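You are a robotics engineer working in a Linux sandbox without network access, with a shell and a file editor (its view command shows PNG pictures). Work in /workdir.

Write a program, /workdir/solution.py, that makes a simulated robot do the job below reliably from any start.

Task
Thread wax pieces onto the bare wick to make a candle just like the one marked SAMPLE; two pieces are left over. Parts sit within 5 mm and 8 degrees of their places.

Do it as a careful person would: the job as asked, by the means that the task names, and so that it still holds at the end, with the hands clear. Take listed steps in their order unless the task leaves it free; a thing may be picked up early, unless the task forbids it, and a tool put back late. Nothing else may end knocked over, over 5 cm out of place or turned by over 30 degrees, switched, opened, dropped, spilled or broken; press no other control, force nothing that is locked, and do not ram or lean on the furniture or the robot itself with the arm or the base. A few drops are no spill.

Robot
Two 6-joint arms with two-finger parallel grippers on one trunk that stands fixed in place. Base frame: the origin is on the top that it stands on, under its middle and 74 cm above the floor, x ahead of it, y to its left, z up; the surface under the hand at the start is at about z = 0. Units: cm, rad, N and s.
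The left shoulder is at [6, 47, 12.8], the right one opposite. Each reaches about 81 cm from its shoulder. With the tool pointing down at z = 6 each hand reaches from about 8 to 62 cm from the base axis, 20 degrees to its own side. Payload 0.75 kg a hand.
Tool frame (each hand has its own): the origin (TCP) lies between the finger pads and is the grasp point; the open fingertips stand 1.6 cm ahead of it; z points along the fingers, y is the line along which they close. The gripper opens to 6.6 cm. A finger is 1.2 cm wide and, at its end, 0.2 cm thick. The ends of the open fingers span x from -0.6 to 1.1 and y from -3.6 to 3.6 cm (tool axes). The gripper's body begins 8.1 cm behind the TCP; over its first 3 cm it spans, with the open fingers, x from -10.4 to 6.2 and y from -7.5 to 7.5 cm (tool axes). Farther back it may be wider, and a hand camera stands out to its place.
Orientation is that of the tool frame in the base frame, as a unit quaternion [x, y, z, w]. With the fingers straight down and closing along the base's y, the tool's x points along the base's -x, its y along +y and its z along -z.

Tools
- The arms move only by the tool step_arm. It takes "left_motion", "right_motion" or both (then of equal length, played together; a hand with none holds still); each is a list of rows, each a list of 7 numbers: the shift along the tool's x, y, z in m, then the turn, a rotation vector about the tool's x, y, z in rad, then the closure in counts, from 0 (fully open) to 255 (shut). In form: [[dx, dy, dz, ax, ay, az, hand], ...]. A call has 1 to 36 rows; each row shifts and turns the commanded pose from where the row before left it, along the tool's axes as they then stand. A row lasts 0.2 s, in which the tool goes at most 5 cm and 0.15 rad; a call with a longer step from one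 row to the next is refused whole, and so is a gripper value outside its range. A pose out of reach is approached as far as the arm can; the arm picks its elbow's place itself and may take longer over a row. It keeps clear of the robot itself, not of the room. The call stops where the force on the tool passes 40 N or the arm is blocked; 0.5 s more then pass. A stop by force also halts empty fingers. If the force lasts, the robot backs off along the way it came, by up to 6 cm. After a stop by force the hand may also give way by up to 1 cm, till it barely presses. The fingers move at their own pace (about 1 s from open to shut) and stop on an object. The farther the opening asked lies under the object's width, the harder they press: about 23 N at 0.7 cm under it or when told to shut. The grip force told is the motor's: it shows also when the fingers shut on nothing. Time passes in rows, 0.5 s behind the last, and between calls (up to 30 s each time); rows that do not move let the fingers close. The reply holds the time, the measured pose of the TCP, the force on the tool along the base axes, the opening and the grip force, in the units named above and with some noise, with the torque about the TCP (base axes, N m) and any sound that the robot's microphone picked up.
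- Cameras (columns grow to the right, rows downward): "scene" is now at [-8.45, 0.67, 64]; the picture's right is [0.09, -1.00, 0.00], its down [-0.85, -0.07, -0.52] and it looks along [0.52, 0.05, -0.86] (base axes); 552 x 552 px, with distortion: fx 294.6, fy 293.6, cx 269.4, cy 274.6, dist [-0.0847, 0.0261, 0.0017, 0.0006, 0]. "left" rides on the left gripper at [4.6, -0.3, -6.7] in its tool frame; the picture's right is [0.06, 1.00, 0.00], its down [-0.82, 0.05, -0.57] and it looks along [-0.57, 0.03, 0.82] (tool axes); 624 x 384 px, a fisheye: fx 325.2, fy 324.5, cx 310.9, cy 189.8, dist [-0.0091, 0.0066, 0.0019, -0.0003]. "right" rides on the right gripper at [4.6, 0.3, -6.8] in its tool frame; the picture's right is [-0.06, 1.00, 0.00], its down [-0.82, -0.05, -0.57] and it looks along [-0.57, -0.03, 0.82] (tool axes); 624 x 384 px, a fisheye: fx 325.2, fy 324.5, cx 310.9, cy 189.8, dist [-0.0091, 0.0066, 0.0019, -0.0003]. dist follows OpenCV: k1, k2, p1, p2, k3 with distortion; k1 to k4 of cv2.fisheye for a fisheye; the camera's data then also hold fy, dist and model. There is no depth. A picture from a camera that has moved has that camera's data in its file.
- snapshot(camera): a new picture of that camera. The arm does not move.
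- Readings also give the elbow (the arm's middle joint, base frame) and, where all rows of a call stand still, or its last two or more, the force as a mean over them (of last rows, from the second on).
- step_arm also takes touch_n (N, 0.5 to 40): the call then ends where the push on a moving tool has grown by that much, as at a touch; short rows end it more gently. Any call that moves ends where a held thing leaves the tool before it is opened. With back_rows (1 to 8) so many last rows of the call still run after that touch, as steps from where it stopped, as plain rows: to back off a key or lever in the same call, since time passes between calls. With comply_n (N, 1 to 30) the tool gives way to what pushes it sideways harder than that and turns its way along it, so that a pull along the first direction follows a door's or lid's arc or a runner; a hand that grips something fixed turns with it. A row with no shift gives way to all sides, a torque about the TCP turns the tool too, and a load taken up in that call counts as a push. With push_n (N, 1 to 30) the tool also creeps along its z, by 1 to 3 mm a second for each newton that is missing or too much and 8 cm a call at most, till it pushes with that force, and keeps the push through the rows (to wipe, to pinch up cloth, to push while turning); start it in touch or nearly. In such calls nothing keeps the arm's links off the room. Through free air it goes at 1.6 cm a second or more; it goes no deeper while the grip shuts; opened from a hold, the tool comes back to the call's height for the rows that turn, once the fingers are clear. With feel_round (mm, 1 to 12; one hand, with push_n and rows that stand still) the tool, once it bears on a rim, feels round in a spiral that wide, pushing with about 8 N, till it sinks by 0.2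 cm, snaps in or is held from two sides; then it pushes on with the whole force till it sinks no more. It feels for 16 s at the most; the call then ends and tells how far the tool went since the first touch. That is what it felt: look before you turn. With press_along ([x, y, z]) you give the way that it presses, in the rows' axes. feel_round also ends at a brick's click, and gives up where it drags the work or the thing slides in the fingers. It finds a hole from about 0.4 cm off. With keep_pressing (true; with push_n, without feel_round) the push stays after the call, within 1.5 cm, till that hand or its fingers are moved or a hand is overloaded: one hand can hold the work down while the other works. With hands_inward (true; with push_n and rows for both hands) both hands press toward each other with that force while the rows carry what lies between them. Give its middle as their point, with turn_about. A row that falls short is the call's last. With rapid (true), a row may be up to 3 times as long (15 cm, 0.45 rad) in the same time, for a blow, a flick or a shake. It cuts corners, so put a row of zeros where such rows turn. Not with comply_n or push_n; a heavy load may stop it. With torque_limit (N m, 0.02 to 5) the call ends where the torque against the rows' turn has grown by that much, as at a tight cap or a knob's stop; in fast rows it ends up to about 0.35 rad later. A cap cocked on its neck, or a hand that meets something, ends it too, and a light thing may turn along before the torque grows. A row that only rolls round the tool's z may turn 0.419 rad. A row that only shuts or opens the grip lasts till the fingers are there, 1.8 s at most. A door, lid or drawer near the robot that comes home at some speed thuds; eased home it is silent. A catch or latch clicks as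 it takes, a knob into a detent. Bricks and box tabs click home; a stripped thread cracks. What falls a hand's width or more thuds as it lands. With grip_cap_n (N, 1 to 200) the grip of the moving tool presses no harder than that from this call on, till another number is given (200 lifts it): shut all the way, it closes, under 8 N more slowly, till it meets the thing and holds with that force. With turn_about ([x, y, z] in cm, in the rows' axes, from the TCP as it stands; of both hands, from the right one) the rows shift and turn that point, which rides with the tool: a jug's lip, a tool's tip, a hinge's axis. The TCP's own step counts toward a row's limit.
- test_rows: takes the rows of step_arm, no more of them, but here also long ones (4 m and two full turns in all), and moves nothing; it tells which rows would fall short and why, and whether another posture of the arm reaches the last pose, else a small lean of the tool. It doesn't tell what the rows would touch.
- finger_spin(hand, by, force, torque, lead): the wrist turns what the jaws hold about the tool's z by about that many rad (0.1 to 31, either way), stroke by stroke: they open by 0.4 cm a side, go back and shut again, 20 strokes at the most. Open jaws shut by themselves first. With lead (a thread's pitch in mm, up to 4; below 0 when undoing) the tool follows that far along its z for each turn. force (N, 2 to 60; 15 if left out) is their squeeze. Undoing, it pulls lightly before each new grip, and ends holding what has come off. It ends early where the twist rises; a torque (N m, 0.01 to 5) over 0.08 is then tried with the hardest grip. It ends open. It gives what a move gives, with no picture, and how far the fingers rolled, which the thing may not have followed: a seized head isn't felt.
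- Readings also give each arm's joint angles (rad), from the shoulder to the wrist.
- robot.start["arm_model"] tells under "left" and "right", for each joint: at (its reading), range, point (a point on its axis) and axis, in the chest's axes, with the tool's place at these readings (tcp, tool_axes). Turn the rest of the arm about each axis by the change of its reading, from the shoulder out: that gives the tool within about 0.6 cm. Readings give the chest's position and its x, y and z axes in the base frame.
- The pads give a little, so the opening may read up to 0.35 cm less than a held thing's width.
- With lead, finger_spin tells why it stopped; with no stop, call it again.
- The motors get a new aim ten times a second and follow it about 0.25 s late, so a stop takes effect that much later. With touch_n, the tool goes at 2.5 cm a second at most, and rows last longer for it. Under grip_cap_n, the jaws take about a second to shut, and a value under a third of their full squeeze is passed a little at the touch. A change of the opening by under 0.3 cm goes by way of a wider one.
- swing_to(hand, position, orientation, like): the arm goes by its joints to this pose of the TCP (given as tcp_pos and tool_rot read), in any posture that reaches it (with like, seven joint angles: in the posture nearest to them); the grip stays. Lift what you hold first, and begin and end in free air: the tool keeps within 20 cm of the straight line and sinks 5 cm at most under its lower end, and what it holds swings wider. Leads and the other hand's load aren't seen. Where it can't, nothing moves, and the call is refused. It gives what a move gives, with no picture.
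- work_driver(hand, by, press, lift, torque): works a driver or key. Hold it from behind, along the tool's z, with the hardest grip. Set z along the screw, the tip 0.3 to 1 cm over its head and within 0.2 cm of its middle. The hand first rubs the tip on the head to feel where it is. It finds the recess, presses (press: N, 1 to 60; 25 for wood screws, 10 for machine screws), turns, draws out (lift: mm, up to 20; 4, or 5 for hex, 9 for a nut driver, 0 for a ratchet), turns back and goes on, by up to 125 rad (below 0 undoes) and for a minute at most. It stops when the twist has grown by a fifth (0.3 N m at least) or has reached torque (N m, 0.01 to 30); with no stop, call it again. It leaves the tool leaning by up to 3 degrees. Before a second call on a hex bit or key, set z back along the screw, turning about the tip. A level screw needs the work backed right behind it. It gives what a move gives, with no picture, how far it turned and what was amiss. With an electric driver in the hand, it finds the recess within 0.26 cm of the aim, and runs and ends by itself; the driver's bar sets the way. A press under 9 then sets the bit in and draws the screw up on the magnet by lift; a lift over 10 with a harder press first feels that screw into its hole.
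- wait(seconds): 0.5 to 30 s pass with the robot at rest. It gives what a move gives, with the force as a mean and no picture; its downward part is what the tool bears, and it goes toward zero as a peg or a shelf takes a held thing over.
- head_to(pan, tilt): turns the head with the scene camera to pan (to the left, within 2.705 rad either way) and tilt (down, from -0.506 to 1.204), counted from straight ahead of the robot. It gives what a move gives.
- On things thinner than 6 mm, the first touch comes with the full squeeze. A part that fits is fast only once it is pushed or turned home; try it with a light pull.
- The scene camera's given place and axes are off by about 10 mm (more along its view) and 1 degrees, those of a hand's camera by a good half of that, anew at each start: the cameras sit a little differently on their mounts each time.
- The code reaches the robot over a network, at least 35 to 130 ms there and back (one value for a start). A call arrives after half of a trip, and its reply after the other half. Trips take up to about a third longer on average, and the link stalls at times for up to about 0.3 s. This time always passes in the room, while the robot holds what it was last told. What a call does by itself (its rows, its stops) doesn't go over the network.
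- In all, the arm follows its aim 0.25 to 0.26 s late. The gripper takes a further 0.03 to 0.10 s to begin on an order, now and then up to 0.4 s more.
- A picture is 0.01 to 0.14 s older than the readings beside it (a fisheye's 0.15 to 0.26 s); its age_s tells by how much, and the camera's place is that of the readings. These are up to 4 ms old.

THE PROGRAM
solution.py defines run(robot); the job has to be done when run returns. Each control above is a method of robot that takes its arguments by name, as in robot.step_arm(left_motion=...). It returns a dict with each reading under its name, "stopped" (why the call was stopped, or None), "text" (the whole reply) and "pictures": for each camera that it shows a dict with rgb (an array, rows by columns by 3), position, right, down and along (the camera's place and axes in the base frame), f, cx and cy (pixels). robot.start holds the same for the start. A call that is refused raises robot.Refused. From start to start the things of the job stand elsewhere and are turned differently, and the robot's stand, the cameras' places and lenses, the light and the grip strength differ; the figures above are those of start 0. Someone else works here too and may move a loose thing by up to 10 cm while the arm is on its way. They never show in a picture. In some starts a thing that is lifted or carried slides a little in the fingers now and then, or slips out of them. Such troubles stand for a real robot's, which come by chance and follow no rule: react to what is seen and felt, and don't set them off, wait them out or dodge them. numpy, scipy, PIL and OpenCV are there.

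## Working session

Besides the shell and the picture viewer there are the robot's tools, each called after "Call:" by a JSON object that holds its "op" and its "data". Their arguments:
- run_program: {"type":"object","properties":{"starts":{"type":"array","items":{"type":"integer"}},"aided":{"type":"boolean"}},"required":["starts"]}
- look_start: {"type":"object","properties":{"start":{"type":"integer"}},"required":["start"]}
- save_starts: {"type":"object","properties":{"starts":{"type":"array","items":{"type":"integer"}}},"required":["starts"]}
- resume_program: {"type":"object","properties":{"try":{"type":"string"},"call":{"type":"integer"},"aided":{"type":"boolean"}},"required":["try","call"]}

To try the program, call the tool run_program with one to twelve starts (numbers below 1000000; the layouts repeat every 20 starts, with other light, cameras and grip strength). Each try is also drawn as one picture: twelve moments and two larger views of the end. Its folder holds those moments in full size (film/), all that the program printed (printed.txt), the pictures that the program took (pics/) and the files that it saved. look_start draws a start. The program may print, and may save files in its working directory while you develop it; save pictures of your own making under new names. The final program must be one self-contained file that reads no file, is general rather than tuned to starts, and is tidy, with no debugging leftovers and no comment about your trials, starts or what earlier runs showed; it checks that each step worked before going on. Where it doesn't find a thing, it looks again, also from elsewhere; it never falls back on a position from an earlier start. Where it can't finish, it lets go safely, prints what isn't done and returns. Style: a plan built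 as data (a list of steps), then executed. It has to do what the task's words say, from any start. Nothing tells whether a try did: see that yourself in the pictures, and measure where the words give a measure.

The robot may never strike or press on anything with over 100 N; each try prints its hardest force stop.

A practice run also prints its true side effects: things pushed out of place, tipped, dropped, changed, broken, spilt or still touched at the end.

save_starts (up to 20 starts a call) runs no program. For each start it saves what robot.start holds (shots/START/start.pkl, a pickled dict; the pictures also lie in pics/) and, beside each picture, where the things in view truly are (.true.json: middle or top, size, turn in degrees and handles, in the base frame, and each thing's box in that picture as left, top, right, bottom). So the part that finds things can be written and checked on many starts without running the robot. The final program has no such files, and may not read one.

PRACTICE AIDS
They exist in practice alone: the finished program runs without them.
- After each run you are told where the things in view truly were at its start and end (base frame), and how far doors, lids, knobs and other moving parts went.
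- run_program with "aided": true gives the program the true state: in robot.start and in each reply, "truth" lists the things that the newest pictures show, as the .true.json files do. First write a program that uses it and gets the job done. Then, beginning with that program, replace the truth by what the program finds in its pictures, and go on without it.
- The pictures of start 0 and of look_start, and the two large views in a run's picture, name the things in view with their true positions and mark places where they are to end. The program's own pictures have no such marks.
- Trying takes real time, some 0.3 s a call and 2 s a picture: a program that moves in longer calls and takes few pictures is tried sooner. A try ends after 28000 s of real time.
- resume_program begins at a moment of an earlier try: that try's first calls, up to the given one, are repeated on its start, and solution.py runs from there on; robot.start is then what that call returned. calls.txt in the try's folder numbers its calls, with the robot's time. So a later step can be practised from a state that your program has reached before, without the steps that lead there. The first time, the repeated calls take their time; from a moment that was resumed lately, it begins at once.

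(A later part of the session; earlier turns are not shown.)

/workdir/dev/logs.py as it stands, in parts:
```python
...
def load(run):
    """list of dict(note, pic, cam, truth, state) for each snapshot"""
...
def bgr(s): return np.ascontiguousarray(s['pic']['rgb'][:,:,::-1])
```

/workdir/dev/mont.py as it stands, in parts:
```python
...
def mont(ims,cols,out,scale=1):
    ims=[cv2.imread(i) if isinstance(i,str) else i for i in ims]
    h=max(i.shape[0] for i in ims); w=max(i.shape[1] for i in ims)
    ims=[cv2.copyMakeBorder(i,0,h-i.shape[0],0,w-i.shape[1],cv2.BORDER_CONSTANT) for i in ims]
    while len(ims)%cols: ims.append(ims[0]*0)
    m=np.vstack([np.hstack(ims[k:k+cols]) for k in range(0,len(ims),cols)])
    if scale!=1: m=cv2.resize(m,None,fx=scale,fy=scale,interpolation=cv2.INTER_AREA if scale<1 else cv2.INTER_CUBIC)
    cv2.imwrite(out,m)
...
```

```bash
cd /workdir && ls -la . src dev runs && cat src/10_geometry.py src/20_camera.py
```

```text
.:
total 52
drwxr-xr-x  9 agent agent  4096 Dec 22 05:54 .
drwxr-xr-x 22 root  root   4096 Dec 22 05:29 ..
drwxr-xr-x  2 agent agent  4096 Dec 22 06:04 dev
drwxr-xr-x  2 agent agent  4096 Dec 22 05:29 pics
drwxr-xr-x  7 agent agent  4096 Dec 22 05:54 runs
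drwxr-xr-x 62 agent agent  4096 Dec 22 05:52 shots
-rw-r--r--  1 agent agent 12289 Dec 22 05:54 solution.py
drwxr-xr-x  2 agent agent  4096 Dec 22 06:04 src
drwxr-xr-x  3 agent agent  4096 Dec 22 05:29 start0
drwxr-xr-x  2 agent agent  4096 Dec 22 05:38 v

dev:
total 84
drwxr-xr-x 2 agent agent  4096 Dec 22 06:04 .
drwxr-xr-x 9 agent agent  4096 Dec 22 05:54 ..
-rw-r--r-- 1 agent agent  2152 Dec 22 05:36 base0.py
-rw-r--r-- 1 agent agent   891 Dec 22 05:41 cam0.py
-rw-r--r-- 1 agent agent  2008 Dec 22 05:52 col.py
-rw-r--r-- 1 agent agent  1265 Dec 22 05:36 e1.py
-rw-r--r-- 1 agent agent  2953 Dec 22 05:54 e2.py
-rw-r--r-- 1 agent agent 10258 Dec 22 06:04 fits.pkl
-rw-r--r-- 1 agent agent  1104 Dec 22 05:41 kin0.py
-rw-r--r-- 1 agent agent  1169 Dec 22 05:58 lib.py
-rw-r--r-- 1 agent agent   649 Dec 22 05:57 logs.py
-rw-r--r-- 1 agent agent   651 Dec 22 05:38 mont.py
-rw-r--r-- 1 agent agent   579 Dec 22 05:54 rec.py
-rw-r--r-- 1 agent agent  1083 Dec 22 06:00 t1.py
-rw-r--r-- 1 agent agent  1753 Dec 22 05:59 t2.py
-rw-r--r-- 1 agent agent  1498 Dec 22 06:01 t3.py
-rw-r--r-- 1 agent agent  1169 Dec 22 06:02 t4.py
-rw-r--r-- 1 agent agent   884 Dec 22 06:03 t5.py
-rw-r--r-- 1 agent agent  1432 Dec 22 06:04 t6.py

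runs:
total 28
drwxr-xr-x 7 agent agent 4096 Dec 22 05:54 .
drwxr-xr-x 9 agent agent 4096 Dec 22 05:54 ..
drwxr-xr-x 4 agent agent 4096 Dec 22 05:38 002_start0
drwxr-xr-x 4 agent agent 4096 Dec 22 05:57 005_start0
drwxr-xr-x 4 agent agent 4096 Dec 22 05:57 005_start12
drwxr-xr-x 4 agent agent 4096 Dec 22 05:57 005_start2
drwxr-xr-x 4 agent agent 4096 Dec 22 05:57 005_start8

src:
total 44
drwxr-xr-x 2 agent agent  4096 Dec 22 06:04 .
drwxr-xr-x 9 agent agent  4096 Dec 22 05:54 ..
-rw-r--r-- 1 agent agent  1434 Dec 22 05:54 10_geometry.py
-rw-r--r-- 1 agent agent  5487 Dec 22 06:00 20_camera.py
-rw-r--r-- 1 agent agent 13210 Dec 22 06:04 30_solids.py
-rw-r--r-- 1 agent agent  7323 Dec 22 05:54 40_arm.py
from dataclasses import dataclass, field

import cv2
import numpy as np
from scipy import ndimage

UP = np.array([0.0, 0.0, 1.0])


def unit(v):
    return v / np.linalg.norm(v, axis=-1, keepdims=True)


def turn(rotvec):
    """The rotation matrix of a rotation vector."""
    return cv2.Rodrigues(np.asarray(rotvec, float))[0]


def rotvec_of(matrix):
    """The rotation vector of a rotation matrix."""
    skew = np.array([matrix[2, 1] - matrix[1, 2], matrix[0, 2] - matrix[2, 0], matrix[1, 0] - matrix[0, 1]]) / 2
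    if np.trace(matrix) > 2.99:
        return skew
    return cv2.Rodrigues(matrix)[0].ravel()


def turn_between(a, b):
    """The shortest rotation that takes direction a to direction b."""
    axis = np.cross(a, b)
    size = np.linalg.norm(axis)
    return turn(axis / max(size, 1e-12) * np.arctan2(size, a @ b))


def degrees_between(a, b):
    return float(np.degrees(np.arccos(np.clip(unit(a) @ unit(b), -1, 1))))


def orthonormal(columns):
    u, _, vt = np.linalg.svd(np.array(columns, float).T)
    return u @ vt


def frame_along(axis):
    """A rotation whose z is the given axis."""
    x = unit(np.cross(np.eye(3)[np.argmin(np.abs(axis))], axis))
    return np.column_stack([x, np.cross(axis, x), axis])


def tool_down(heading, lean):
    """The tool pointing down, its fingers leaning forward toward the heading."""
    return turn(UP * heading) @ np.diag([-1.0, 1.0, -1.0]) @ turn([0, -lean, 0])


# ------------------------------------------------------------------ pictures

# For each colour, in log-chroma round white: the track it takes from gleam to shade,
# how far it strays from that, and the least brightness at which it can be told.
COLOURS = {
    "white": ([(0.0, 0.0), (0.06, -0.07), (0.13, -0.16)], 0.08, 52),
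    "red": ([(0.85, 0.02), (1.4, -0.05), (1.1, -0.45)], 0.24, 26),
    "pink": ([(0.37, 0.15), (0.52, 0.12), (0.53, -0.15)], 0.15, 40),
    "purple": ([(0.17, 0.37), (0.28, 0.6), (0.38, 0.3)], 0.17, 26),
    "blue": ([(-0.35, 0.7), (-0.12, 0.45), (0.02, 0.32)], 0.16, 22),
    "green": ([(-0.27, -0.22), (-0.45, -0.38), (-0.15, -0.66)], 0.19, 22),
    "yellow": ([(0.1, -0.68), (0.2, -1.05), (0.33, -1.45)], 0.13, 55),
    "orange": ([(0.52, -0.5), (0.53, -0.78), (0.72, -1.15)], 0.14, 60),
    "board": ([(-0.2, 0.17), (-0.16, 0.12), (-0.11, 0.06)], 0.08, 45),
}
WOOD_CHROMA = np.array([0.2, -0.38])


def soft(x):
    """A ramp from 0 at x = -1 to 1 at x = 1."""
    return np.clip(0.5 + 0.5 * x, 0, 1)


def log_chroma(rgb):
    logs = np.log(rgb + 5.0)
    return np.stack([logs[..., 0] - logs[..., 1], logs[..., 2] - logs[..., 1]], axis=-1)


class Picture:
    """A picture with its lens, and its colours freed of the camera's cast."""

    def __init__(self, data, cast=None):
        self.rgb = data["rgb"].astype(np.float32)
        self.pos = np.array(data["position"], float)
        self.rot = orthonormal([data["right"], data["down"], data["along"]])
        self.focal = np.array([data["f"], data.get("fy", data["f"])])
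        self.centre = np.array([data["cx"], data["cy"]])
        self.dist = np.r_[data.get("dist", []), np.zeros(5)]
        self.fisheye = data.get("model") == "fisheye"
        smooth = cv2.GaussianBlur(self.rgb, (0, 0), 0.8)
        self.cast = self.table_cast(smooth) if cast is None else cast
        self.chroma = log_chroma(smooth) - np.float32(self.cast)
        self.light = smooth.max(axis=2)
        self.root = np.sqrt(self.rgb + 4)

    def table_cast(self, smooth):
        """The chroma of white, judged from the wooden top that fills most of the view."""
        grid = np.mgrid[2:56:0.7, -40:40:0.7, 0:1].reshape(3, -1).T
        local = self.to_camera(grid)
        at = self.pixel(local[local[:, 2] > 0.4 * np.linalg.norm(local, axis=1)])
        colours = self.sample(smooth, at[self.shows(at)])
        chroma = log_chroma(colours[colours.max(axis=1) > 90])
        warm = chroma[chroma[:, 0] - chroma[:, 1] > 0.35]
        return np.median(warm, axis=0) - WOOD_CHROMA if len(warm) > 20 else np.array([0.08, -0.1])

    def to_camera(self, points):
        return (np.asarray(points) - self.pos) @ self.rot

    def to_base(self, points):
        return np.asarray(points) @ self.rot.T + self.pos

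    def pixel(self, points):
        """Where points, given in the camera's frame, show in the picture."""
        k = self.dist
        if self.fisheye:
            off = np.hypot(points[..., 0], points[..., 1]) + 1e-12
            angle = np.arctan2(off, points[..., 2])
            bent = angle * np.polyval([k[3], k[2], k[1], k[0], 1], angle ** 2)
            return points[..., :2] * (bent / off)[..., None] * self.focal + self.centre
        x, y = points[..., 0] / points[..., 2], points[..., 1] / points[..., 2]
        r2 = x * x + y * y
        gain = np.polyval([k[4], k[1], k[0], 1], r2)
        return np.stack([x * gain + 2 * k[2] * x * y + k[3] * (r2 + 2 * x * x),
                         y * gain + k[2] * (r2 + 2 * y * y) + 2 * k[3] * x * y], axis=-1) * self.focal + self.centre

    def ray(self, pixel):
        """The direction, in the camera's frame, that a pixel looks along."""
        flat = (np.asarray(pixel, float) - self.centre) / self.focal
        for _ in range(10):
            depth = np.ones(flat.shape[:-1] + (1,))
            if self.fisheye:
                angle = np.linalg.norm(flat, axis=-1, keepdims=True) + 1e-9
                depth = angle / np.tan(angle)
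            ray = unit(np.concatenate([flat, depth], axis=-1))
            flat = flat + (pixel - self.pixel(ray)) / self.focal
        return ray

    def on_level(self, pixel, height):
        """The point of the base frame at that height which a pixel shows."""
        ray = self.ray(pixel) @ self.rot.T
        return self.pos + ray * (height - self.pos[2]) / ray[..., 2:]

    def shows(self, pixel, margin=1):
        rows, columns = self.rgb.shape[:2]
        x, y = pixel[..., 0], pixel[..., 1]
        return (x >= margin) & (y >= margin) & (x <= columns - 1 - margin) & (y <= rows - 1 - margin)

    @staticmethod
    def sample(image, pixel):
        """The image between its pixels."""
        if image.ndim == 3:
            return np.stack([Picture.sample(image[..., k], pixel) for k in range(image.shape[2])], axis=-1)
        return ndimage.map_coordinates(image, [pixel[..., 1], pixel[..., 0]], order=1, mode="nearest")

    def likeness(self, colour):
        """For each pixel, from 0 to 1, how much it is of that colour."""
        track, stray, least = COLOURS[colour]
        off = np.inf
        for start, end in zip(np.float32(track), np.float32(track[1:])):
            way, rest = end - start, self.chroma - start
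            part = np.clip(rest @ way / (way @ way), 0, 1)
            off = np.minimum(off, np.hypot(rest[..., 0] - part * way[0], rest[..., 1] - part * way[1]))
        return soft((stray - off) / (0.4 * stray)) * soft((self.light - least) / (0.25 * least))
```

```bash
cd /workdir && cat src/30_solids.py
```

```text
# ------------------------------------------------------------------ round things in pictures

@dataclass(frozen=True)
class Shape:
    """A convex round thing: its rings as (radius, height over its middle)."""
    name: str
    rings: tuple
    holed: bool = True

    @property
    def radius(self):
        return max(r for r, _ in self.rings)

    @property
    def height(self):
        return 2 * max(z for _, z in self.rings)


def mirrored(*rings):
    return tuple((r, s * z) for r, z in rings for s in (1, -1))


DISC = Shape("disc", mirrored((2.7, 0.55), (2.5, 0.75)))
SMALL_DISC = Shape("small disc", mirrored((2.4, 0.55), (2.2, 0.75)))
BEAD = Shape("bead", mirrored((2.2, 0.52), (1.96, 0.92), (1.3, 1.1)))
CONE = Shape("cone", ((2.0, -1.1), (2.0, -0.12), (0.85, 1.1)))
DISH = Shape("dish", mirrored((5.5, 0.5), (5.4, 0.6)), holed=False)
HOLE_RADIUS, HOLE_SINK = 0.3, 0.1


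@dataclass
class Sighting:
    """Where a round thing is in a camera's frame, and how well the picture bears that out."""
    centre: np.ndarray
    axis: np.ndarray
    support: float = 0.0
    fill: float = 0.0
    hole: float = 1.0

    @property
    def score(self):
        return self.support * self.fill * (0.8 + 0.2 * self.hole)


def outline(shape, centre, axis, count=96):
    """Points of a thing that lie on its outline as the camera sees it, evenly spaced."""
    angles = np.linspace(0, 2 * np.pi, 72, endpoint=False)
    frame = frame_along(axis)
    circle = np.column_stack([np.cos(angles), np.sin(angles)]) @ frame[:, :2].T
    points = np.vstack([centre + r * circle + z * axis for r, z in shape.rings])
    seen = points @ frame_along(unit(centre))
    flat = seen[:, :2] / np.maximum(seen[:, 2:], 0.5)
    hull = cv2.convexHull((1000 * flat).astype(np.float32), returnPoints=False).ravel()
    hull = np.r_[hull, hull[0]]
    way = np.r_[0, np.cumsum(np.linalg.norm(np.diff(flat[hull], axis=0), axis=1))]
    at = np.linspace(0, way[-1], count, endpoint=False)
    return np.column_stack([np.interp(at, way, points[hull, k]) for k in range(3)])


def outward(pixels):
    along = unit(np.roll(pixels, -1, axis=0) - np.roll(pixels, 1, axis=0))
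    normals = np.column_stack([along[:, 1], -along[:, 0]])
    return normals * np.sign(np.sum(normals * (pixels - pixels.mean(axis=0))))


def find_edges(picture, like, pixels, normals, reach):
    """Along each normal, the offset at which the thing's colour ends, and how plain that is."""
    steps = np.arange(-reach - 3, reach + 3.1, 0.5)
    at = pixels[:, None] + steps[:, None] * normals[:, None]
    colour, member = picture.sample(picture.root, at), picture.sample(like, at)
    slope = ndimage.gaussian_filter1d(colour, 1.6, axis=1, order=1) * 2
    shade = unit(ndimage.gaussian_filter1d(colour, 1.6, axis=1))
    brightening = np.sum(slope * shade, axis=2)
    strength = np.sqrt(0.25 * brightening ** 2 + 2 * np.maximum(np.sum(slope ** 2, axis=2) - brightening ** 2, 0))
    member = ndimage.uniform_filter1d(member, 5, axis=1)
    inside, outside = member[:, :-12], member[:, 12:]
    middle = strength[:, 6:-6]
    peak = (middle >= strength[:, 5:-7]) & (middle > strength[:, 7:-5])
    merit = peak * np.tanh(middle / 0.5) * (0.15 + 0.85 * inside) * (1 - 0.75 * outside)
    best = np.argmax(merit * np.exp(-0.5 * (steps[6:-6] / reach) ** 2), axis=1)
    rows = np.arange(len(best))
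    before, here, after = (strength[rows, best + 6 + k] for k in (-1, 0, 1))
    fine = np.clip(0.5 * (before - after) / np.minimum(before - 2 * here + after, -1e-6), -0.5, 0.5)
    return steps[best + 6] + 0.5 * fine, merit[rows, best] * picture.shows(pixels, 2)


def silhouette(picture, shape, sighting):
    mask = np.zeros(picture.light.shape, np.uint8)
    pixels = picture.pixel(outline(shape, sighting.centre, sighting.axis, 48))
    return cv2.fillPoly(mask, [np.round(pixels * 8).astype(np.int32)], 1, shift=3).astype(bool)


def hole_of(shape, centre, axis):
    """The mouth of the hole on the side that faces the camera."""
    return centre - np.sign(axis @ centre) * axis * (shape.height / 2 - HOLE_SINK)


def find_hole(picture, shape, centre, axis, within):
    """The darkest hole-like spot within so many cm of where the hole should be, and its contrast."""
    mouth = hole_of(shape, centre, axis)
    middle = picture.pixel(mouth)
    spokes = picture.pixel(mouth + HOLE_RADIUS * frame_along(axis)[:, :2].T) - middle
    spread = spokes.T @ spokes + 0.8 * np.eye(2)
    reach = within * picture.focal[0] / np.linalg.norm(mouth)
    half = int(2.4 * np.sqrt(np.linalg.eigvalsh(spread)[-1])) + 1
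    size = half + int(reach) + 2
    grid = np.stack(np.meshgrid(*2 * [np.arange(-size, size + 1)]), axis=-1)
    patch = np.log(picture.sample(picture.rgb, grid + middle).mean(axis=2) + 12)
    offsets = grid[size - half:size + half + 1, size - half:size + half + 1]
    radii = np.sqrt(np.sum(offsets @ np.linalg.inv(spread) * offsets, axis=2))
    core, ring = soft((0.8 - radii) / 0.3), soft((radii - 1.5) / 0.2) * soft((2.2 - radii) / 0.2)
    sectors = [ring * (offsets @ way > 0) for way in ((1, 1), (1, -1), (-1, 1), (-1, -1))]
    inner, *outer = (cv2.filter2D(patch, -1, k / k.sum()) for k in [core] + sectors)
    contrast = np.where(np.linalg.norm(grid, axis=2) <= reach + 1, np.min(outer, axis=0) - inner, 0)
    plain = np.maximum(contrast - 0.7 * contrast.max(), 0)
    labels = ndimage.label(plain > 0)[0]
    plain *= labels == labels.ravel()[np.argmax(plain)]
    if plain.sum() == 0:
        return middle, 0.0
    return middle + np.tensordot(plain, grid, 2) / plain.sum(), float(contrast.max())


def fit_outline(picture, like, shape, guess, axis_doubt, reaches=(10, 7, 5, 3, 2, 2)):
    """Shifts and tips a guess until the thing's outline and its hole lie where the picture has them."""
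    centre, axis = guess.centre.copy(), guess.axis.copy()
    for reach in reaches:
        points = outline(shape, centre, axis)
        normals = outward(picture.pixel(points))
        offsets, merit = find_edges(picture, like, picture.pixel(points), normals, reach)
        rim = len(points)
        if shape.holed:
            mouth = hole_of(shape, centre, axis)
            spot, contrast = find_hole(picture, shape, centre, axis, 0.11 * reach)
            points, normals = np.vstack([points, mouth, mouth]), np.vstack([normals, np.eye(2)])
            offsets = np.r_[offsets, spot - picture.pixel(mouth)]
            merit = np.r_[merit, 2 * [8 * soft((contrast - 0.25) / 0.15)]]
        pixels = picture.pixel(points)
        tips = frame_along(axis)[:, :2].T
        motions = [np.tile(e, (len(points), 1)) for e in np.eye(3)] + [np.cross(t, points - centre) for t in tips]
        slopes = np.column_stack([np.sum((picture.pixel(points + 1e-3 * m) - pixels) * normals, axis=1) / 1e-3
                                  for m in motions])
        prior = np.diag([0.3, 0.3, 0.3] + 2 * [1 / axis_doubt])
        pull = np.r_[0, 0, 0, tips @ np.cross(axis, guess.axis) / axis_doubt]
        lenient = np.r_[np.ones(rim), np.full(len(points) - rim, 3.0)]
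        change = np.zeros(5)
        for spread in np.maximum(0.6, reach * np.array([0.6, 0.4, 0.25, 0.2])):
            weight = np.sqrt(merit) / (1 + ((offsets - slopes @ change) / (spread * lenient)) ** 2) * 0.6 / spread
            change = np.linalg.lstsq(np.vstack([slopes * weight[:, None], prior]),
                                     np.r_[offsets * weight, pull], rcond=None)[0]
        centre, axis = centre + change[:3], turn(change[3:] @ tips) @ axis
        if centre[2] < 3:
            return Sighting(guess.centre, guess.axis)
    left = np.abs(offsets - slopes @ change)
    found = Sighting(centre, axis, float(np.mean((left < 1.0)[:rim] & (merit > 0.08)[:rim])))
    if shape.holed:
        found.hole = float(merit[-1] / 8 * soft((2.5 - np.hypot(*left[rim:])) / 1.0))
    inside = silhouette(picture, shape, found)
    found.fill = float(like[inside].mean()) if inside.any() else 0.0
    return found


def likely_places(picture, like, shape, guess, within, count=3):
    """Guesses shifted to where a patch of the colour has the thing's outline; within is in cm."""
    pixels = picture.pixel(outline(shape, guess.centre, guess.axis, 48))
    middle = pixels.mean(axis=0)
    half = int(1.3 * np.abs(pixels - middle).max()) + 3
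    masks = [cv2.fillPoly(np.zeros((2 * half + 1,) * 2, np.float32),
                          [np.round((pixels - middle) * grow + half).astype(np.int32)], 1) for grow in (0.92, 1.08, 1.3)]
    ring = masks[2] - masks[1]
    kernel = masks[0] / masks[0].sum() - 0.6 * ring / max(ring.sum(), 1)
    match = cv2.filter2D(like.astype(np.float32), -1, kernel, borderType=cv2.BORDER_CONSTANT)
    rows, columns = np.indices(match.shape)
    distance = np.linalg.norm(guess.centre)
    away = np.hypot(columns - middle[0], rows - middle[1]) * distance / picture.focal[0] / within
    match = np.where(away < 1, match - 0.1 * away ** 2, -1)
    places = []
    for _ in range(count):
        row, column = np.unravel_index(np.argmax(match), match.shape)
        if match[row, column] < 0.12:
            break
        swing = turn_between(picture.ray(middle), picture.ray(np.array([column, row], float)))
        places.append(Sighting(swing @ guess.centre, guess.axis))
        match[np.hypot(columns - column, rows - row) < 0.7 * half] = -1
    return places


def tipped(axis, degrees, count):
    """Axes that lean by so much from the given one, all the way round."""
    frame = frame_along(axis)
    return [turn(np.radians(degrees) * (frame @ [np.cos(a), np.sin(a), 0])) @ axis
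            for a in np.linspace(0, 2 * np.pi, count, endpoint=False)]


def sight(picture, colour, shape, guess, within, axis_doubt=0.15, other_axes=()):
    """The best fit of a thing of that colour and shape near a guess, or None."""
    if guess.centre[2] < 3:
        return None
    like = picture.likeness(colour)
    best = None
    for axis in (guess.axis, *other_axes):
        for place in likely_places(picture, like, shape, Sighting(guess.centre, axis), within):
            fit = fit_outline(picture, like, shape, place, axis_doubt)
            if fit.score > 0.15:
                fit = max(fit, fit_outline(picture, like, shape, fit, axis_doubt), key=lambda f: f.score)
            if best is None or fit.score > best.score:
                best = fit
        if best is not None and best.score > 0.8:
            break
    return best


# The open finger's outline near its end as the hand's camera sees it (tool frame, the +y finger).
FINGER_EDGE = np.array([(1.4, 4.38, -0.8), (0.9, 3.4, 1.6), (0.9, 3.3, 1.6), (-0.1, 3.3, 1.6), (-0.63, 3.3, -1.5)])


def fit_mount(picture, rot, pos):
    """Corrects the camera's axes and place in the tool frame by where the open fingers show."""
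    dark = soft((0.55 * np.percentile(picture.light[:200], 65) - picture.light) / 12).astype(np.float32)
    edges = [FINGER_EDGE * [1, side, 1] for side in (1, -1)]

    def seen(points, change):
        return picture.pixel((points - pos - change[:3]) @ rot @ turn(change[3:]))

    def solve(points, normals, targets, weight, change):
        slopes = np.column_stack([np.sum((seen(points, change + 1e-4 * e) - seen(points, change)) * normals, axis=1)
                                  for e in np.eye(6)]) / 1e-4
        misses = np.sum((targets - seen(points, change)) * normals, axis=1)
        prior = np.diag([2, 2, 2, 150, 150, 150])
        return change + np.linalg.lstsq(np.vstack([slopes * weight[:, None], prior]),
                                        np.r_[misses * weight, -prior @ change], rcond=None)[0]

    change, corners = np.zeros(6), []
    rows, columns = np.indices(dark.shape)
    for edge in edges:
        corner = seen(edge[2], change)
        wedge = cv2.fillPoly(np.zeros((101, 101), np.uint8), [np.round(seen(edge, change) - corner + 50).astype(np.int32)], 1)
        band = (cv2.dilate(wedge, np.ones((17, 17))) - wedge).astype(np.float32)
        match = cv2.filter2D(dark, -1, wedge / np.float32(wedge.sum()) - band / band.sum())
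        match[np.hypot(columns - corner[0], rows - corner[1]) > 70] = -1
        corners += 2 * [np.unravel_index(np.argmax(match), match.shape)[::-1]]
    for _ in range(3):
        change = solve(np.repeat([edge[2] for edge in edges], 2, axis=0), np.tile(np.eye(2), (2, 1)),
                       np.array(corners), np.ones(4), change)
    pieces = [(edge[k], edge[k + 1], edge[[0, 4]].mean(axis=0)) for edge in edges for k in (0, 2, 3)]
    points = np.vstack([np.linspace(a, b, 14)[1:-1] for a, b, _ in pieces])
    for reach in (9, 6, 4, 2, 2):
        pixels, normals = seen(points, change), []
        for a, b, inside in (seen(np.array(piece), change) for piece in pieces):
            normal = unit(b - a)[::-1] * [1, -1]
            normals += 12 * [normal * np.sign(normal @ (a - inside))]
        offsets, merit = find_edges(picture, dark, pixels, np.array(normals), reach)
        weight = np.sqrt(merit) / (1 + (2 * offsets / reach) ** 2) * 0.4
        change = solve(points, np.array(normals), pixels + offsets[:, None] * normals, weight, change)
    return rot @ turn(change[3:]), pos + change[:3], float(np.mean((np.abs(offsets) < 1) & (merit > 0.1)))
```

```bash
cd /workdir && cat src/40_arm.py dev/lib.py dev/logs.py dev/mont.py dev/rec.py dev/e2.py
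```

```text
# ------------------------------------------------------------------ the arms

JOINTS = [0, 1, 3, 4, 5, 6]
# The hand as spheres (x, y, z, radius) in the tool frame, fingers first.
FINGER_SPHERES = [(x, s * y, z, r) for s in (1, -1) for x, y, z, r in (
    (0.4, 3.5, 1.0, 0.6), (0.2, 3.8, -0.5, 1.0), (0.1, 4.2, -2.3, 1.6),
    (1.5, 4.4, -4.8, 1.5), (-1.5, 4.4, -4.8, 1.5), (0.0, 4.4, -6.8, 2.2))]
HAND_SPHERES = np.array(FINGER_SPHERES + [(0.3, y, -9.3, 2.7) for y in (-5.5, -2.7, 0, 2.7, 5.5)] + [
    (5.3, 0, -8.2, 1.3), (-8.5, 0, -12, 3.2), (-5, 0, -12, 2), (0, 0, -12.5, 3.6), (0, 0, -16.5, 3.8)])
LINK_RADIUS = 4.2
OPEN_WIDTH = 6.6


class Arm:
    """One arm: its kinematics, its last command and its last readings."""

    def __init__(self, robot, side):
        self.robot, self.side = robot, side
        model = robot.start["arm_model"][side]
        chest = np.array(robot.start["chest position"], float)
        axes = orthonormal(robot.start["chest axes"])
        self.at = np.array(model["at"])[JOINTS]
        self.limits = np.array(model["range"])[JOINTS]
        self.points = np.array(model["point"])[JOINTS] @ axes.T + chest
        self.axes = unit(np.array(model["axis"])[JOINTS] @ axes.T)
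        self.tcp_at = axes @ model["tcp"] + chest
        self.rot_at = axes @ orthonormal(model["tool_axes"])
        self.shoulder = self.points[1]
        self.grip = 0
        self.read(robot.start)
        self.aim_at_reading()

    def read(self, reply):
        x, y, z, w = reply[self.side + "_tool_rot"]
        sine = max(np.linalg.norm([x, y, z]), 1e-12)
        self.pos = np.array(reply[self.side + "_tcp_pos"], float)
        self.rot = turn(np.array([x, y, z]) / sine * 2 * np.arctan2(sine, w))
        self.q = np.array(reply[self.side + "_joint angles"], float)[JOINTS]
        self.width = reply[self.side + "_width"]

    def aim_at_reading(self):
        self.aim_pos, self.aim_rot, self.aim_q = self.pos.copy(), self.rot.copy(), self.q.copy()

    def forward(self, q):
        """The TCP, the tool's axes, and each joint's point and axis at these angles."""
        rot, shift, points, axes = np.eye(3), np.zeros(3), [], []
        for point, axis, angle in zip(self.points, self.axes, q - self.at):
            point, axis = rot @ point + shift, rot @ axis
            step = turn(axis * angle)
            rot, shift = step @ rot, step @ (shift - point) + point
            points.append(point)
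            axes.append(axis)
        return rot @ self.tcp_at + shift, rot @ self.rot_at, np.array(points), np.array(axes)

    def heading_to(self, point):
        return float(np.arctan2(point[1] - self.shoulder[1], point[0] - self.shoulder[0]))

    def solve(self, pos, rot, seed=None):
        """Joint angles for a pose, or None where the arm does not reach it."""
        if seed is None:
            sign = self.axes[0][2]
            waist = self.at[0] + sign * (self.heading_to(pos) - self.heading_to(self.points[4]))
            seed = np.array([waist, 0.1, 1.7, 0.0, 1.2, 0.0])
            _, level, _, axes = self.forward(seed)
            wanted = turn_between(rot[:, 2], level[:, 2]) @ rot[:, 0]
            seed[5] = np.arctan2(np.cross(level[:, 0], wanted) @ axes[5], level[:, 0] @ wanted)
        q = np.array(seed, float)
        for _ in range(40):
            tcp, now, points, axes = self.forward(q)
            error = np.r_[pos - tcp, rotvec_of(rot @ now.T)]
            if np.abs(error).max() < 1e-5:
                q[5] = (q[5] + np.pi) % (2 * np.pi) - np.pi
                inside = (q > self.limits[:, 0] + 0.04) & (q < self.limits[:, 1] - 0.04)
                return q if inside.all() and q[4] > 0.15 and q[2] > 0.3 else None
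            step = np.linalg.lstsq(np.vstack([np.cross(axes, tcp - points).T, axes.T]), error, rcond=None)[0]
            q += step * min(1.0, 0.4 / np.abs(step).max())
        return None

    def spheres(self, q):
        """The hand, the forearm and the upper arm as spheres in the base frame."""
        tcp, rot, points, _ = self.forward(q)
        links = np.vstack([np.linspace(points[4], points[2], 8), np.linspace(points[2], points[1], 7)[1:5]])
        return np.vstack([np.column_stack([HAND_SPHERES[:, :3] @ rot.T + tcp, HAND_SPHERES[:, 3]]),
                          np.column_stack([links, np.full(len(links), LINK_RADIUS)])])

    def joint_line(self, q0, q1, step=3.6):
        """Joint angles from q0 to q1, each within one row of the one before."""
        poses = [self.forward(q)[:2] for q in np.linspace(q0, q1, 7)]
        rows = max(max(np.linalg.norm(b[0] - a[0]) / step, np.linalg.norm(rotvec_of(b[1] @ a[1].T)) / 0.12)
                   for a, b in zip(poses, poses[1:]))
        return list(np.linspace(q0, q1, int(np.ceil(6 * rows)) + 2)[1:])

    def straight(self, q0, pos, rot, step):
        """Joint angles that take the TCP from q0 straight to a pose, or None."""
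        start, start_rot = self.forward(q0)[:2]
        swing = rotvec_of(rot @ start_rot.T)
        count = int(np.ceil(max(np.linalg.norm(pos - start) / step, np.linalg.norm(swing) / 0.1, 1e-3)))
        path = [q0]
        for part in np.linspace(0, 1, count + 1)[1:]:
            q = self.solve(start + part * (pos - start), turn(part * swing) @ start_rot, path[-1])
            if q is None or np.abs(q - path[-1]).max() > 0.6:
                return None
            path.append(q)
        return path[1:]

    def rows(self, path):
        pos, rot, rows = self.aim_pos, self.aim_rot, []
        for q in path:
            next_pos, next_rot = self.forward(q)[:2]
            rows.append([float(v) for v in (*rot.T @ (next_pos - pos) / 100, *rotvec_of(rot.T @ next_rot), self.grip)])
            pos, rot = next_pos, next_rot
        return rows

    def follow(self, path, **options):
        """Moves through these joint angles; tells whether the arm got to the last."""
        for first in range(0, len(path), 36):
            part = path[first:first + 36]
            reply = self.robot.step_arm(**{self.side + "_motion": self.rows(part)}, **options)
            self.read(reply)
            self.aim_q = part[-1]
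            self.aim_pos, self.aim_rot = self.forward(self.aim_q)[:2]
            astray = np.linalg.norm(self.pos - self.aim_pos) > 2.5 or np.abs(self.q - self.aim_q).max() > 0.08
            if reply["stopped"] or astray:
                print(f"{self.side} arm stopped short: {reply['stopped']}")
                self.aim_at_reading()
                return False
        return True

    def set_width(self, width):
        self.grip = int(round(np.clip(255 * (1 - width / OPEN_WIDTH), 0, 255)))
        self.read(self.robot.step_arm(**{self.side + "_motion": [[0, 0, 0, 0, 0, 0, self.grip]]}))


def gaps(spheres, cylinders):
    """For each sphere, how far it is from the nearest upright cylinder (x, y, radius, top)."""
    cylinders = np.asarray(cylinders, float)
    aside = np.linalg.norm(spheres[:, None, :2] - cylinders[:, :2], axis=2) - cylinders[:, 2]
    above = spheres[:, None, 2] - cylinders[:, 3]
    outside = np.hypot(np.maximum(aside, 0), np.maximum(above, 0))
    return (outside + np.minimum(np.maximum(aside, above), 0)).min(axis=1) - spheres[:, 3]


def gap_between(a, b):
    return float((np.linalg.norm(a[:, None, :3] - b[:, :3], axis=2) - a[:, None, 3] - b[:, 3]).min())
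import glob as _g
for _f in sorted(_g.glob('/workdir/src/*.py')):
    exec(compile(open(_f).read(), _f, 'exec'))
np.set_printoptions(suppress=True,linewidth=200,precision=2)
def shape_of(name):
    if 'dish' in name: return DISH
    return SMALL_DISC if 'orange' in name else {'disc':DISC,'bead':BEAD,'cone':CONE}[name.split()[2]]
def draw(im,P,shape,s,k=1,col=(0,255,0)):
    for p in P.pixel(outline(shape,s.centre,s.axis,60)):
        cv2.circle(im,(int((p[0]+.5)*k),int((p[1]+.5)*k)),1,col,-1)
    p=P.pixel(s.centre+s.axis*shape.height/2);cv2.circle(im,(int((p[0]+.5)*k),int((p[1]+.5)*k)),2,(0,255,255),-1)
def crop(P,shape,s,size=220,txt='',col=(0,255,0)):
    px=P.pixel(outline(shape,s.centre,s.axis,60));m=px.mean(0);h=np.abs(px-m).max()*1.25;k=size/2/h
    M=np.array([[k,0,size/2-k*m[0]],[0,k,size/2-k*m[1]]])
    im=cv2.warpAffine(P.rgb[:,:,::-1].astype(np.uint8),M,(size,size),flags=cv2.INTER_CUBIC)
    for p in px: cv2.circle(im,tuple((M@[*p,1]).round().astype(int)),1,col,-1)
    cv2.circle(im,tuple((M@[*P.pixel(s.centre+s.axis*shape.height/2),1]).round().astype(int)),2,(0,255,255),-1)
    cv2.putText(im,txt,(2,12),0,.42,(255,255,255))
    return im
import pickle,numpy as np,cv2,glob,sys
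from mont import mont
def load(run):
    """list of dict(note, pic, cam, truth, state) for each snapshot"""
    log=pickle.load(open(f'/workdir/runs/{run}/log.pkl','rb'))
    out=[];note={};state=log[0][2]
    for name,kw,r in log:
        if name=='note': note=kw
        elif name=='snapshot':
            out.append(dict(note=note,cam=kw['camera'],pic=r['pictures'][kw['camera']],truth={o['name']:o for o in r.get('truth',[])},state=state,start=log[0][2],run=run))
        elif r is not None and 'left_tcp_pos' in r: state=r
    return out
def bgr(s): return np.ascontiguousarray(s['pic']['rgb'][:,:,::-1])
import sys,cv2,numpy as np
def mont(ims,cols,out,scale=1):
    ims=[cv2.imread(i) if isinstance(i,str) else i for i in ims]
    h=max(i.shape[0] for i in ims); w=max(i.shape[1] for i in ims)
    ims=[cv2.copyMakeBorder(i,0,h-i.shape[0],0,w-i.shape[1],cv2.BORDER_CONSTANT) for i in ims]
    while len(ims)%cols: ims.append(ims[0]*0)
    m=np.vstack([np.hstack(ims[k:k+cols]) for k in range(0,len(ims),cols)])
    if scale!=1: m=cv2.resize(m,None,fx=scale,fy=scale,interpolation=cv2.INTER_AREA if scale<1 else cv2.INTER_CUBIC)
    cv2.imwrite(out,m)
if __name__=='__main__':
    mont(sys.argv[3:],int(sys.argv[1]),'/workdir/v/m.png',float(sys.argv[2]))


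class Recorder:
    """development only: logs every call"""
    def __init__(self, robot):
        self._r = robot; self.start = robot.start; self.Refused = robot.Refused; self.log = [('start', {}, robot.start)]
    def __getattr__(self, name):
        f = getattr(self._r, name)
        def call(**kw):
            r = f(**kw)
            self.log.append((name, kw, r))
            return r
        return call
    def note(self, **kw):
        self.log.append(('note', kw, None))
    def save(self):
        import pickle
        pickle.dump(self.log, open('log.pkl', 'wb'))


def run(robot):
    robot = Recorder(robot)
    try:
        main(robot)
    finally:
        robot.save()

def main(robot):
    LEAN = np.radians(25)
    T = {o['name']: o for o in robot.start['truth']}
    arms = {s: Arm(robot, s) for s in ('left', 'right')}
    pcs = {k: o for k, o in T.items() if k.split()[1] == 'wax'}
    D = np.array(T['wick dish']['centre']); S = np.array(T['sample candle']['centre'])
    cyl = [(D[0], D[1], 2.7, 17.9), (S[0], S[1], 2.8, 17.9), (0, 0, 5, 12), (0, 0, 3, 70)]
    def goto(a, p, R):
        q = a.solve(p, R)
        up = a.straight(a.aim_q, np.r_[a.aim_pos[:2], max(25, a.aim_pos[2])], a.aim_rot, 3.5)
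        qh = a.solve(np.r_[p[:2], max(25, p[2])], R, q)
        return a.follow(up + a.joint_line(up[-1], qh) + a.straight(qh, p, R, 3.0))
    def rest(a):
        p = np.array([32, np.sign(a.shoulder[1]) * 42, 28.0]); goto(a, p, tool_down(a.heading_to(p), LEAN))
    for a in arms.values(): rest(a)
    robot.note(what='survey'); robot.snapshot(camera='scene')
    for side, a in arms.items():
        for k, o in pcs.items():
            c = np.array(o['centre'])
            if (c[1] > 0) != (side == 'left'): continue
            best = None
            for dy in np.radians(np.arange(-150, 151, 15)):
                h = a.heading_to(c) + dy; R = tool_down(h, LEAN); fw = np.array([np.cos(h), np.sin(h), 0])
                g = c - R @ [0.4, 0, 1.0]
                ps = [g - 7 * fw + 8 * UP, g - 1.5 * fw + 3.2 * UP, g]
                qs = [a.solve(p, R) for p in ps + [np.r_[ps[0][:2], 25]]]
                if any(q is None for q in qs): continue
                cl = min(gaps(a.spheres(q), cyl).min() for q in qs)
                cl = min(cl, min(gaps(a.spheres(q)[:22], [(*a.shoulder[:2], 8, 16)]).min() for q in qs))
                sc = min(cl, 4) - abs(dy)
                if best is None or sc > best[0]: best = (sc, dy, ps, R, cl)
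            sc, dy, ps, R, cl = best
            print(side, k, c, 'dyaw %.0f clear %.1f' % (np.degrees(dy), cl))
            ok = goto(a, ps[0], R)
            robot.note(what='look', piece=k, side=side); robot.snapshot(camera=side)
            ok &= a.follow(a.straight(a.aim_q, ps[1], R, 2.0))
            robot.note(what='hover', piece=k, side=side); robot.snapshot(camera=side)
            print(ok, (a.pos - a.aim_pos).round(2), a.q)
            a.follow(a.straight(a.aim_q, ps[0], R, 3.0))
        h = a.heading_to(D); fw = np.array([np.cos(h), np.sin(h), 0])
        for back, z, lean in ((15, 23.5, 25), (4, 22, 25)):
            goto(a, np.r_[D[:2], z] - back * fw, tool_down(h, np.radians(lean)))
            robot.note(what='wick', side=side); robot.snapshot(camera=side)
        if side == 'right':
            h = a.heading_to(S); fw = np.array([np.cos(h), np.sin(h), 0])
            goto(a, np.r_[S[:2], 15] - 15 * fw, tool_down(h, np.radians(35)))
            robot.note(what='sample', side=side); robot.snapshot(camera=side)
        rest(a)
```

View /workdir/start0/pics/000_scene.png

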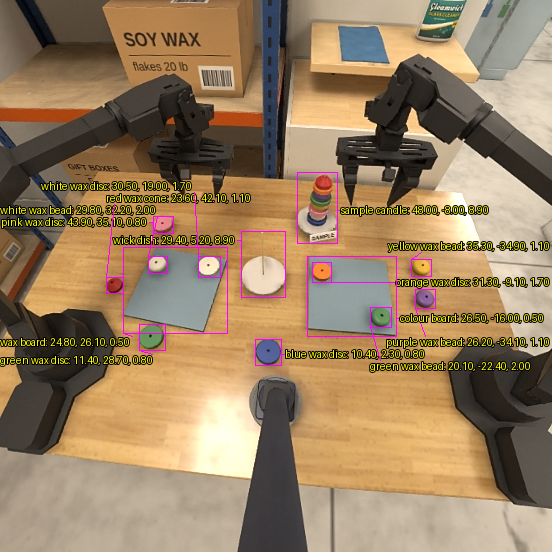

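```bash
cd /workdir/dev && cat > t7.py <<'E'
from logs import *
ims=[]
for r in ('005_start0','005_start2','005_start8','005_start12'):
    for s in load(r):
        if s['note']['what'] in('survey',): ims.append(bgr(s))
mont(ims,2,'/workdir/v/m.png',1.3)
ims=[]
for r in ('005_start0','005_start2'):
    for s in load(r):
        if s['note']['what'] in('wick','sample'): ims.append(bgr(s))
mont(ims,3,'/workdir/v/m2.png',0.9)
s=load('005_start0')[0]
for k,o in s['truth'].items(): print(k,{a:b for a,b in o.items() if a!='name'})
E
python3 t7.py; cat t3.py | head -40
```

```text
wick dish {'centre': [29.4, 5.2, 8.9], 'size': [11.0, 11.0, 17.9], 'yaw': -70.0, 'tilt': 0, 'foot_top_z': [0.0, 17.9]}
blue wax disc {'centre': [10.4, 2.3, 0.8], 'size': [5.4, 5.4, 1.5], 'yaw': 93.0, 'tilt': 0, 'foot_top_z': [0.0, 1.5]}
white wax bead {'centre': [29.8, 32.2, 2.0], 'size': [4.4, 4.4, 2.2], 'yaw': -168.0, 'tilt': 0, 'foot_top_z': [0.9, 3.1]}
pink wax disc {'centre': [43.9, 35.1, 0.8], 'size': [5.4, 5.4, 1.5], 'yaw': -52.0, 'tilt': 0, 'foot_top_z': [0.0, 1.5]}
yellow wax bead {'centre': [35.3, -34.9, 1.1], 'size': [4.4, 4.4, 2.2], 'yaw': 77.0, 'tilt': 0, 'foot_top_z': [0.0, 2.2]}
green wax disc {'centre': [11.4, 28.7, 0.8], 'size': [5.4, 5.4, 1.5], 'yaw': 158.0, 'tilt': 0, 'foot_top_z': [0.0, 1.5]}
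purple wax bead {'centre': [26.2, -34.1, 1.1], 'size': [4.4, 4.4, 2.2], 'yaw': -161.0, 'tilt': 0, 'foot_top_z': [0.0, 2.2]}
orange wax disc {'centre': [31.3, -9.1, 1.7], 'size': [4.8, 4.8, 1.5], 'yaw': 10.0, 'tilt': 0, 'foot_top_z': [0.9, 2.4]}
red wax cone {'centre': [23.6, 42.1, 1.1], 'size': [4.0, 4.0, 2.2], 'yaw': 152.0, 'tilt': 0, 'foot_top_z': [0.0, 2.2]}
wax board {'centre': [24.8, 26.1, 0.5], 'size': [20.0, 20.0, 0.9], 'yaw': -96.0, 'tilt': 0, 'foot_top_z': [0.0, 0.9]}
green wax bead {'centre': [20.1, -22.4, 2.0], 'size': [4.4, 4.4, 2.2], 'yaw': -90.0, 'tilt': 0, 'foot_top_z': [0.9, 3.1]}
white wax disc {'centre': [30.5, 19.0, 1.7], 'size': [5.4, 5.4, 1.5], 'yaw': -96.0, 'tilt': 0, 'foot_top_z': [0.9, 2.4]}
colour board {'centre': [26.5, -16.0, 0.5], 'size': [20.0, 20.0, 0.9], 'yaw': -90.0, 'tilt': 0, 'foot_top_z': [0.0, 0.9]}
sample candle {'centre': [48.0, -8.0, 8.9], 'size': [11.0, 11.9, 17.9], 'yaw': -72.0, 'tilt': 0, 'foot_top_z': [0.0, 17.9]}
from logs import *; import lib; from lib import *
import pickle,collections
F=pickle.load(open('fits.pkl','rb'));R={}
D=collections.defaultdict(list)
for run,i,c,a,sc in F:
    if run not in R: R[run]=load(run)
    s=R[run][i];n=s['note']
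    if sc<.8 or n['what']!='hover':continue
    cast=Picture(s['start']['pictures'][s['cam']]).cast
    P=Picture(s['pic'],cast);D[shape_of(n['piece']).name].append((P,P.likeness(n['piece'].split()[0]),Sighting(c,a)))
def cost(sh,items):
    t=[];hr=[]
    for P,like,g in items:
        f=fit_outline(P,like,sh,g,1.0,(3,2,2))
        px=P.pixel(outline(sh,f.centre,f.axis));o,m=find_edges(P,like,px,outward(px),2)
        t.append(np.sum(m*np.minimum(o**2,1))/m.sum())
        hr.append(find_hole(P,sh,f.centre,f.axis,.3)[0]-P.pixel(hole_of(sh,f.centre,f.axis)))
    return np.mean(t)**.5,np.mean(hr,0)
def search(name,mk,x0,steps):
    x=np.array(x0,float);best=cost(mk(x),D[name][:8]);print(name,len(D[name]),best)
    for sc in(1,1,.5,.5):
        for k in range(len(x)):
            for sg in(1,-1):
                y=x.copy();y[k]+=sg*steps[k]*sc;c=cost(mk(y),D[name][:8])
                if c[0]<best[0]:best,x=c,y;break
    print(x,best)
search('disc',lambda x:Shape('d',mirrored((2.7,x[0]),(x[1],.75))),[.55,2.5],[.04,.04])
search('bead',lambda x:Shape('d',mirrored((2.2,x[0]),(x[1],x[2]),(x[3],1.1))),[.6,1.9,.9,1.3],[.05,.06,.04,.15])
search('cone',lambda x:Shape('d',((x[0],-1.1),(2,x[1]),(2,x[2]),(x[3],1.1))),[1.9,-1,-.2,.85],[.06,.06,.05,.05])
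```

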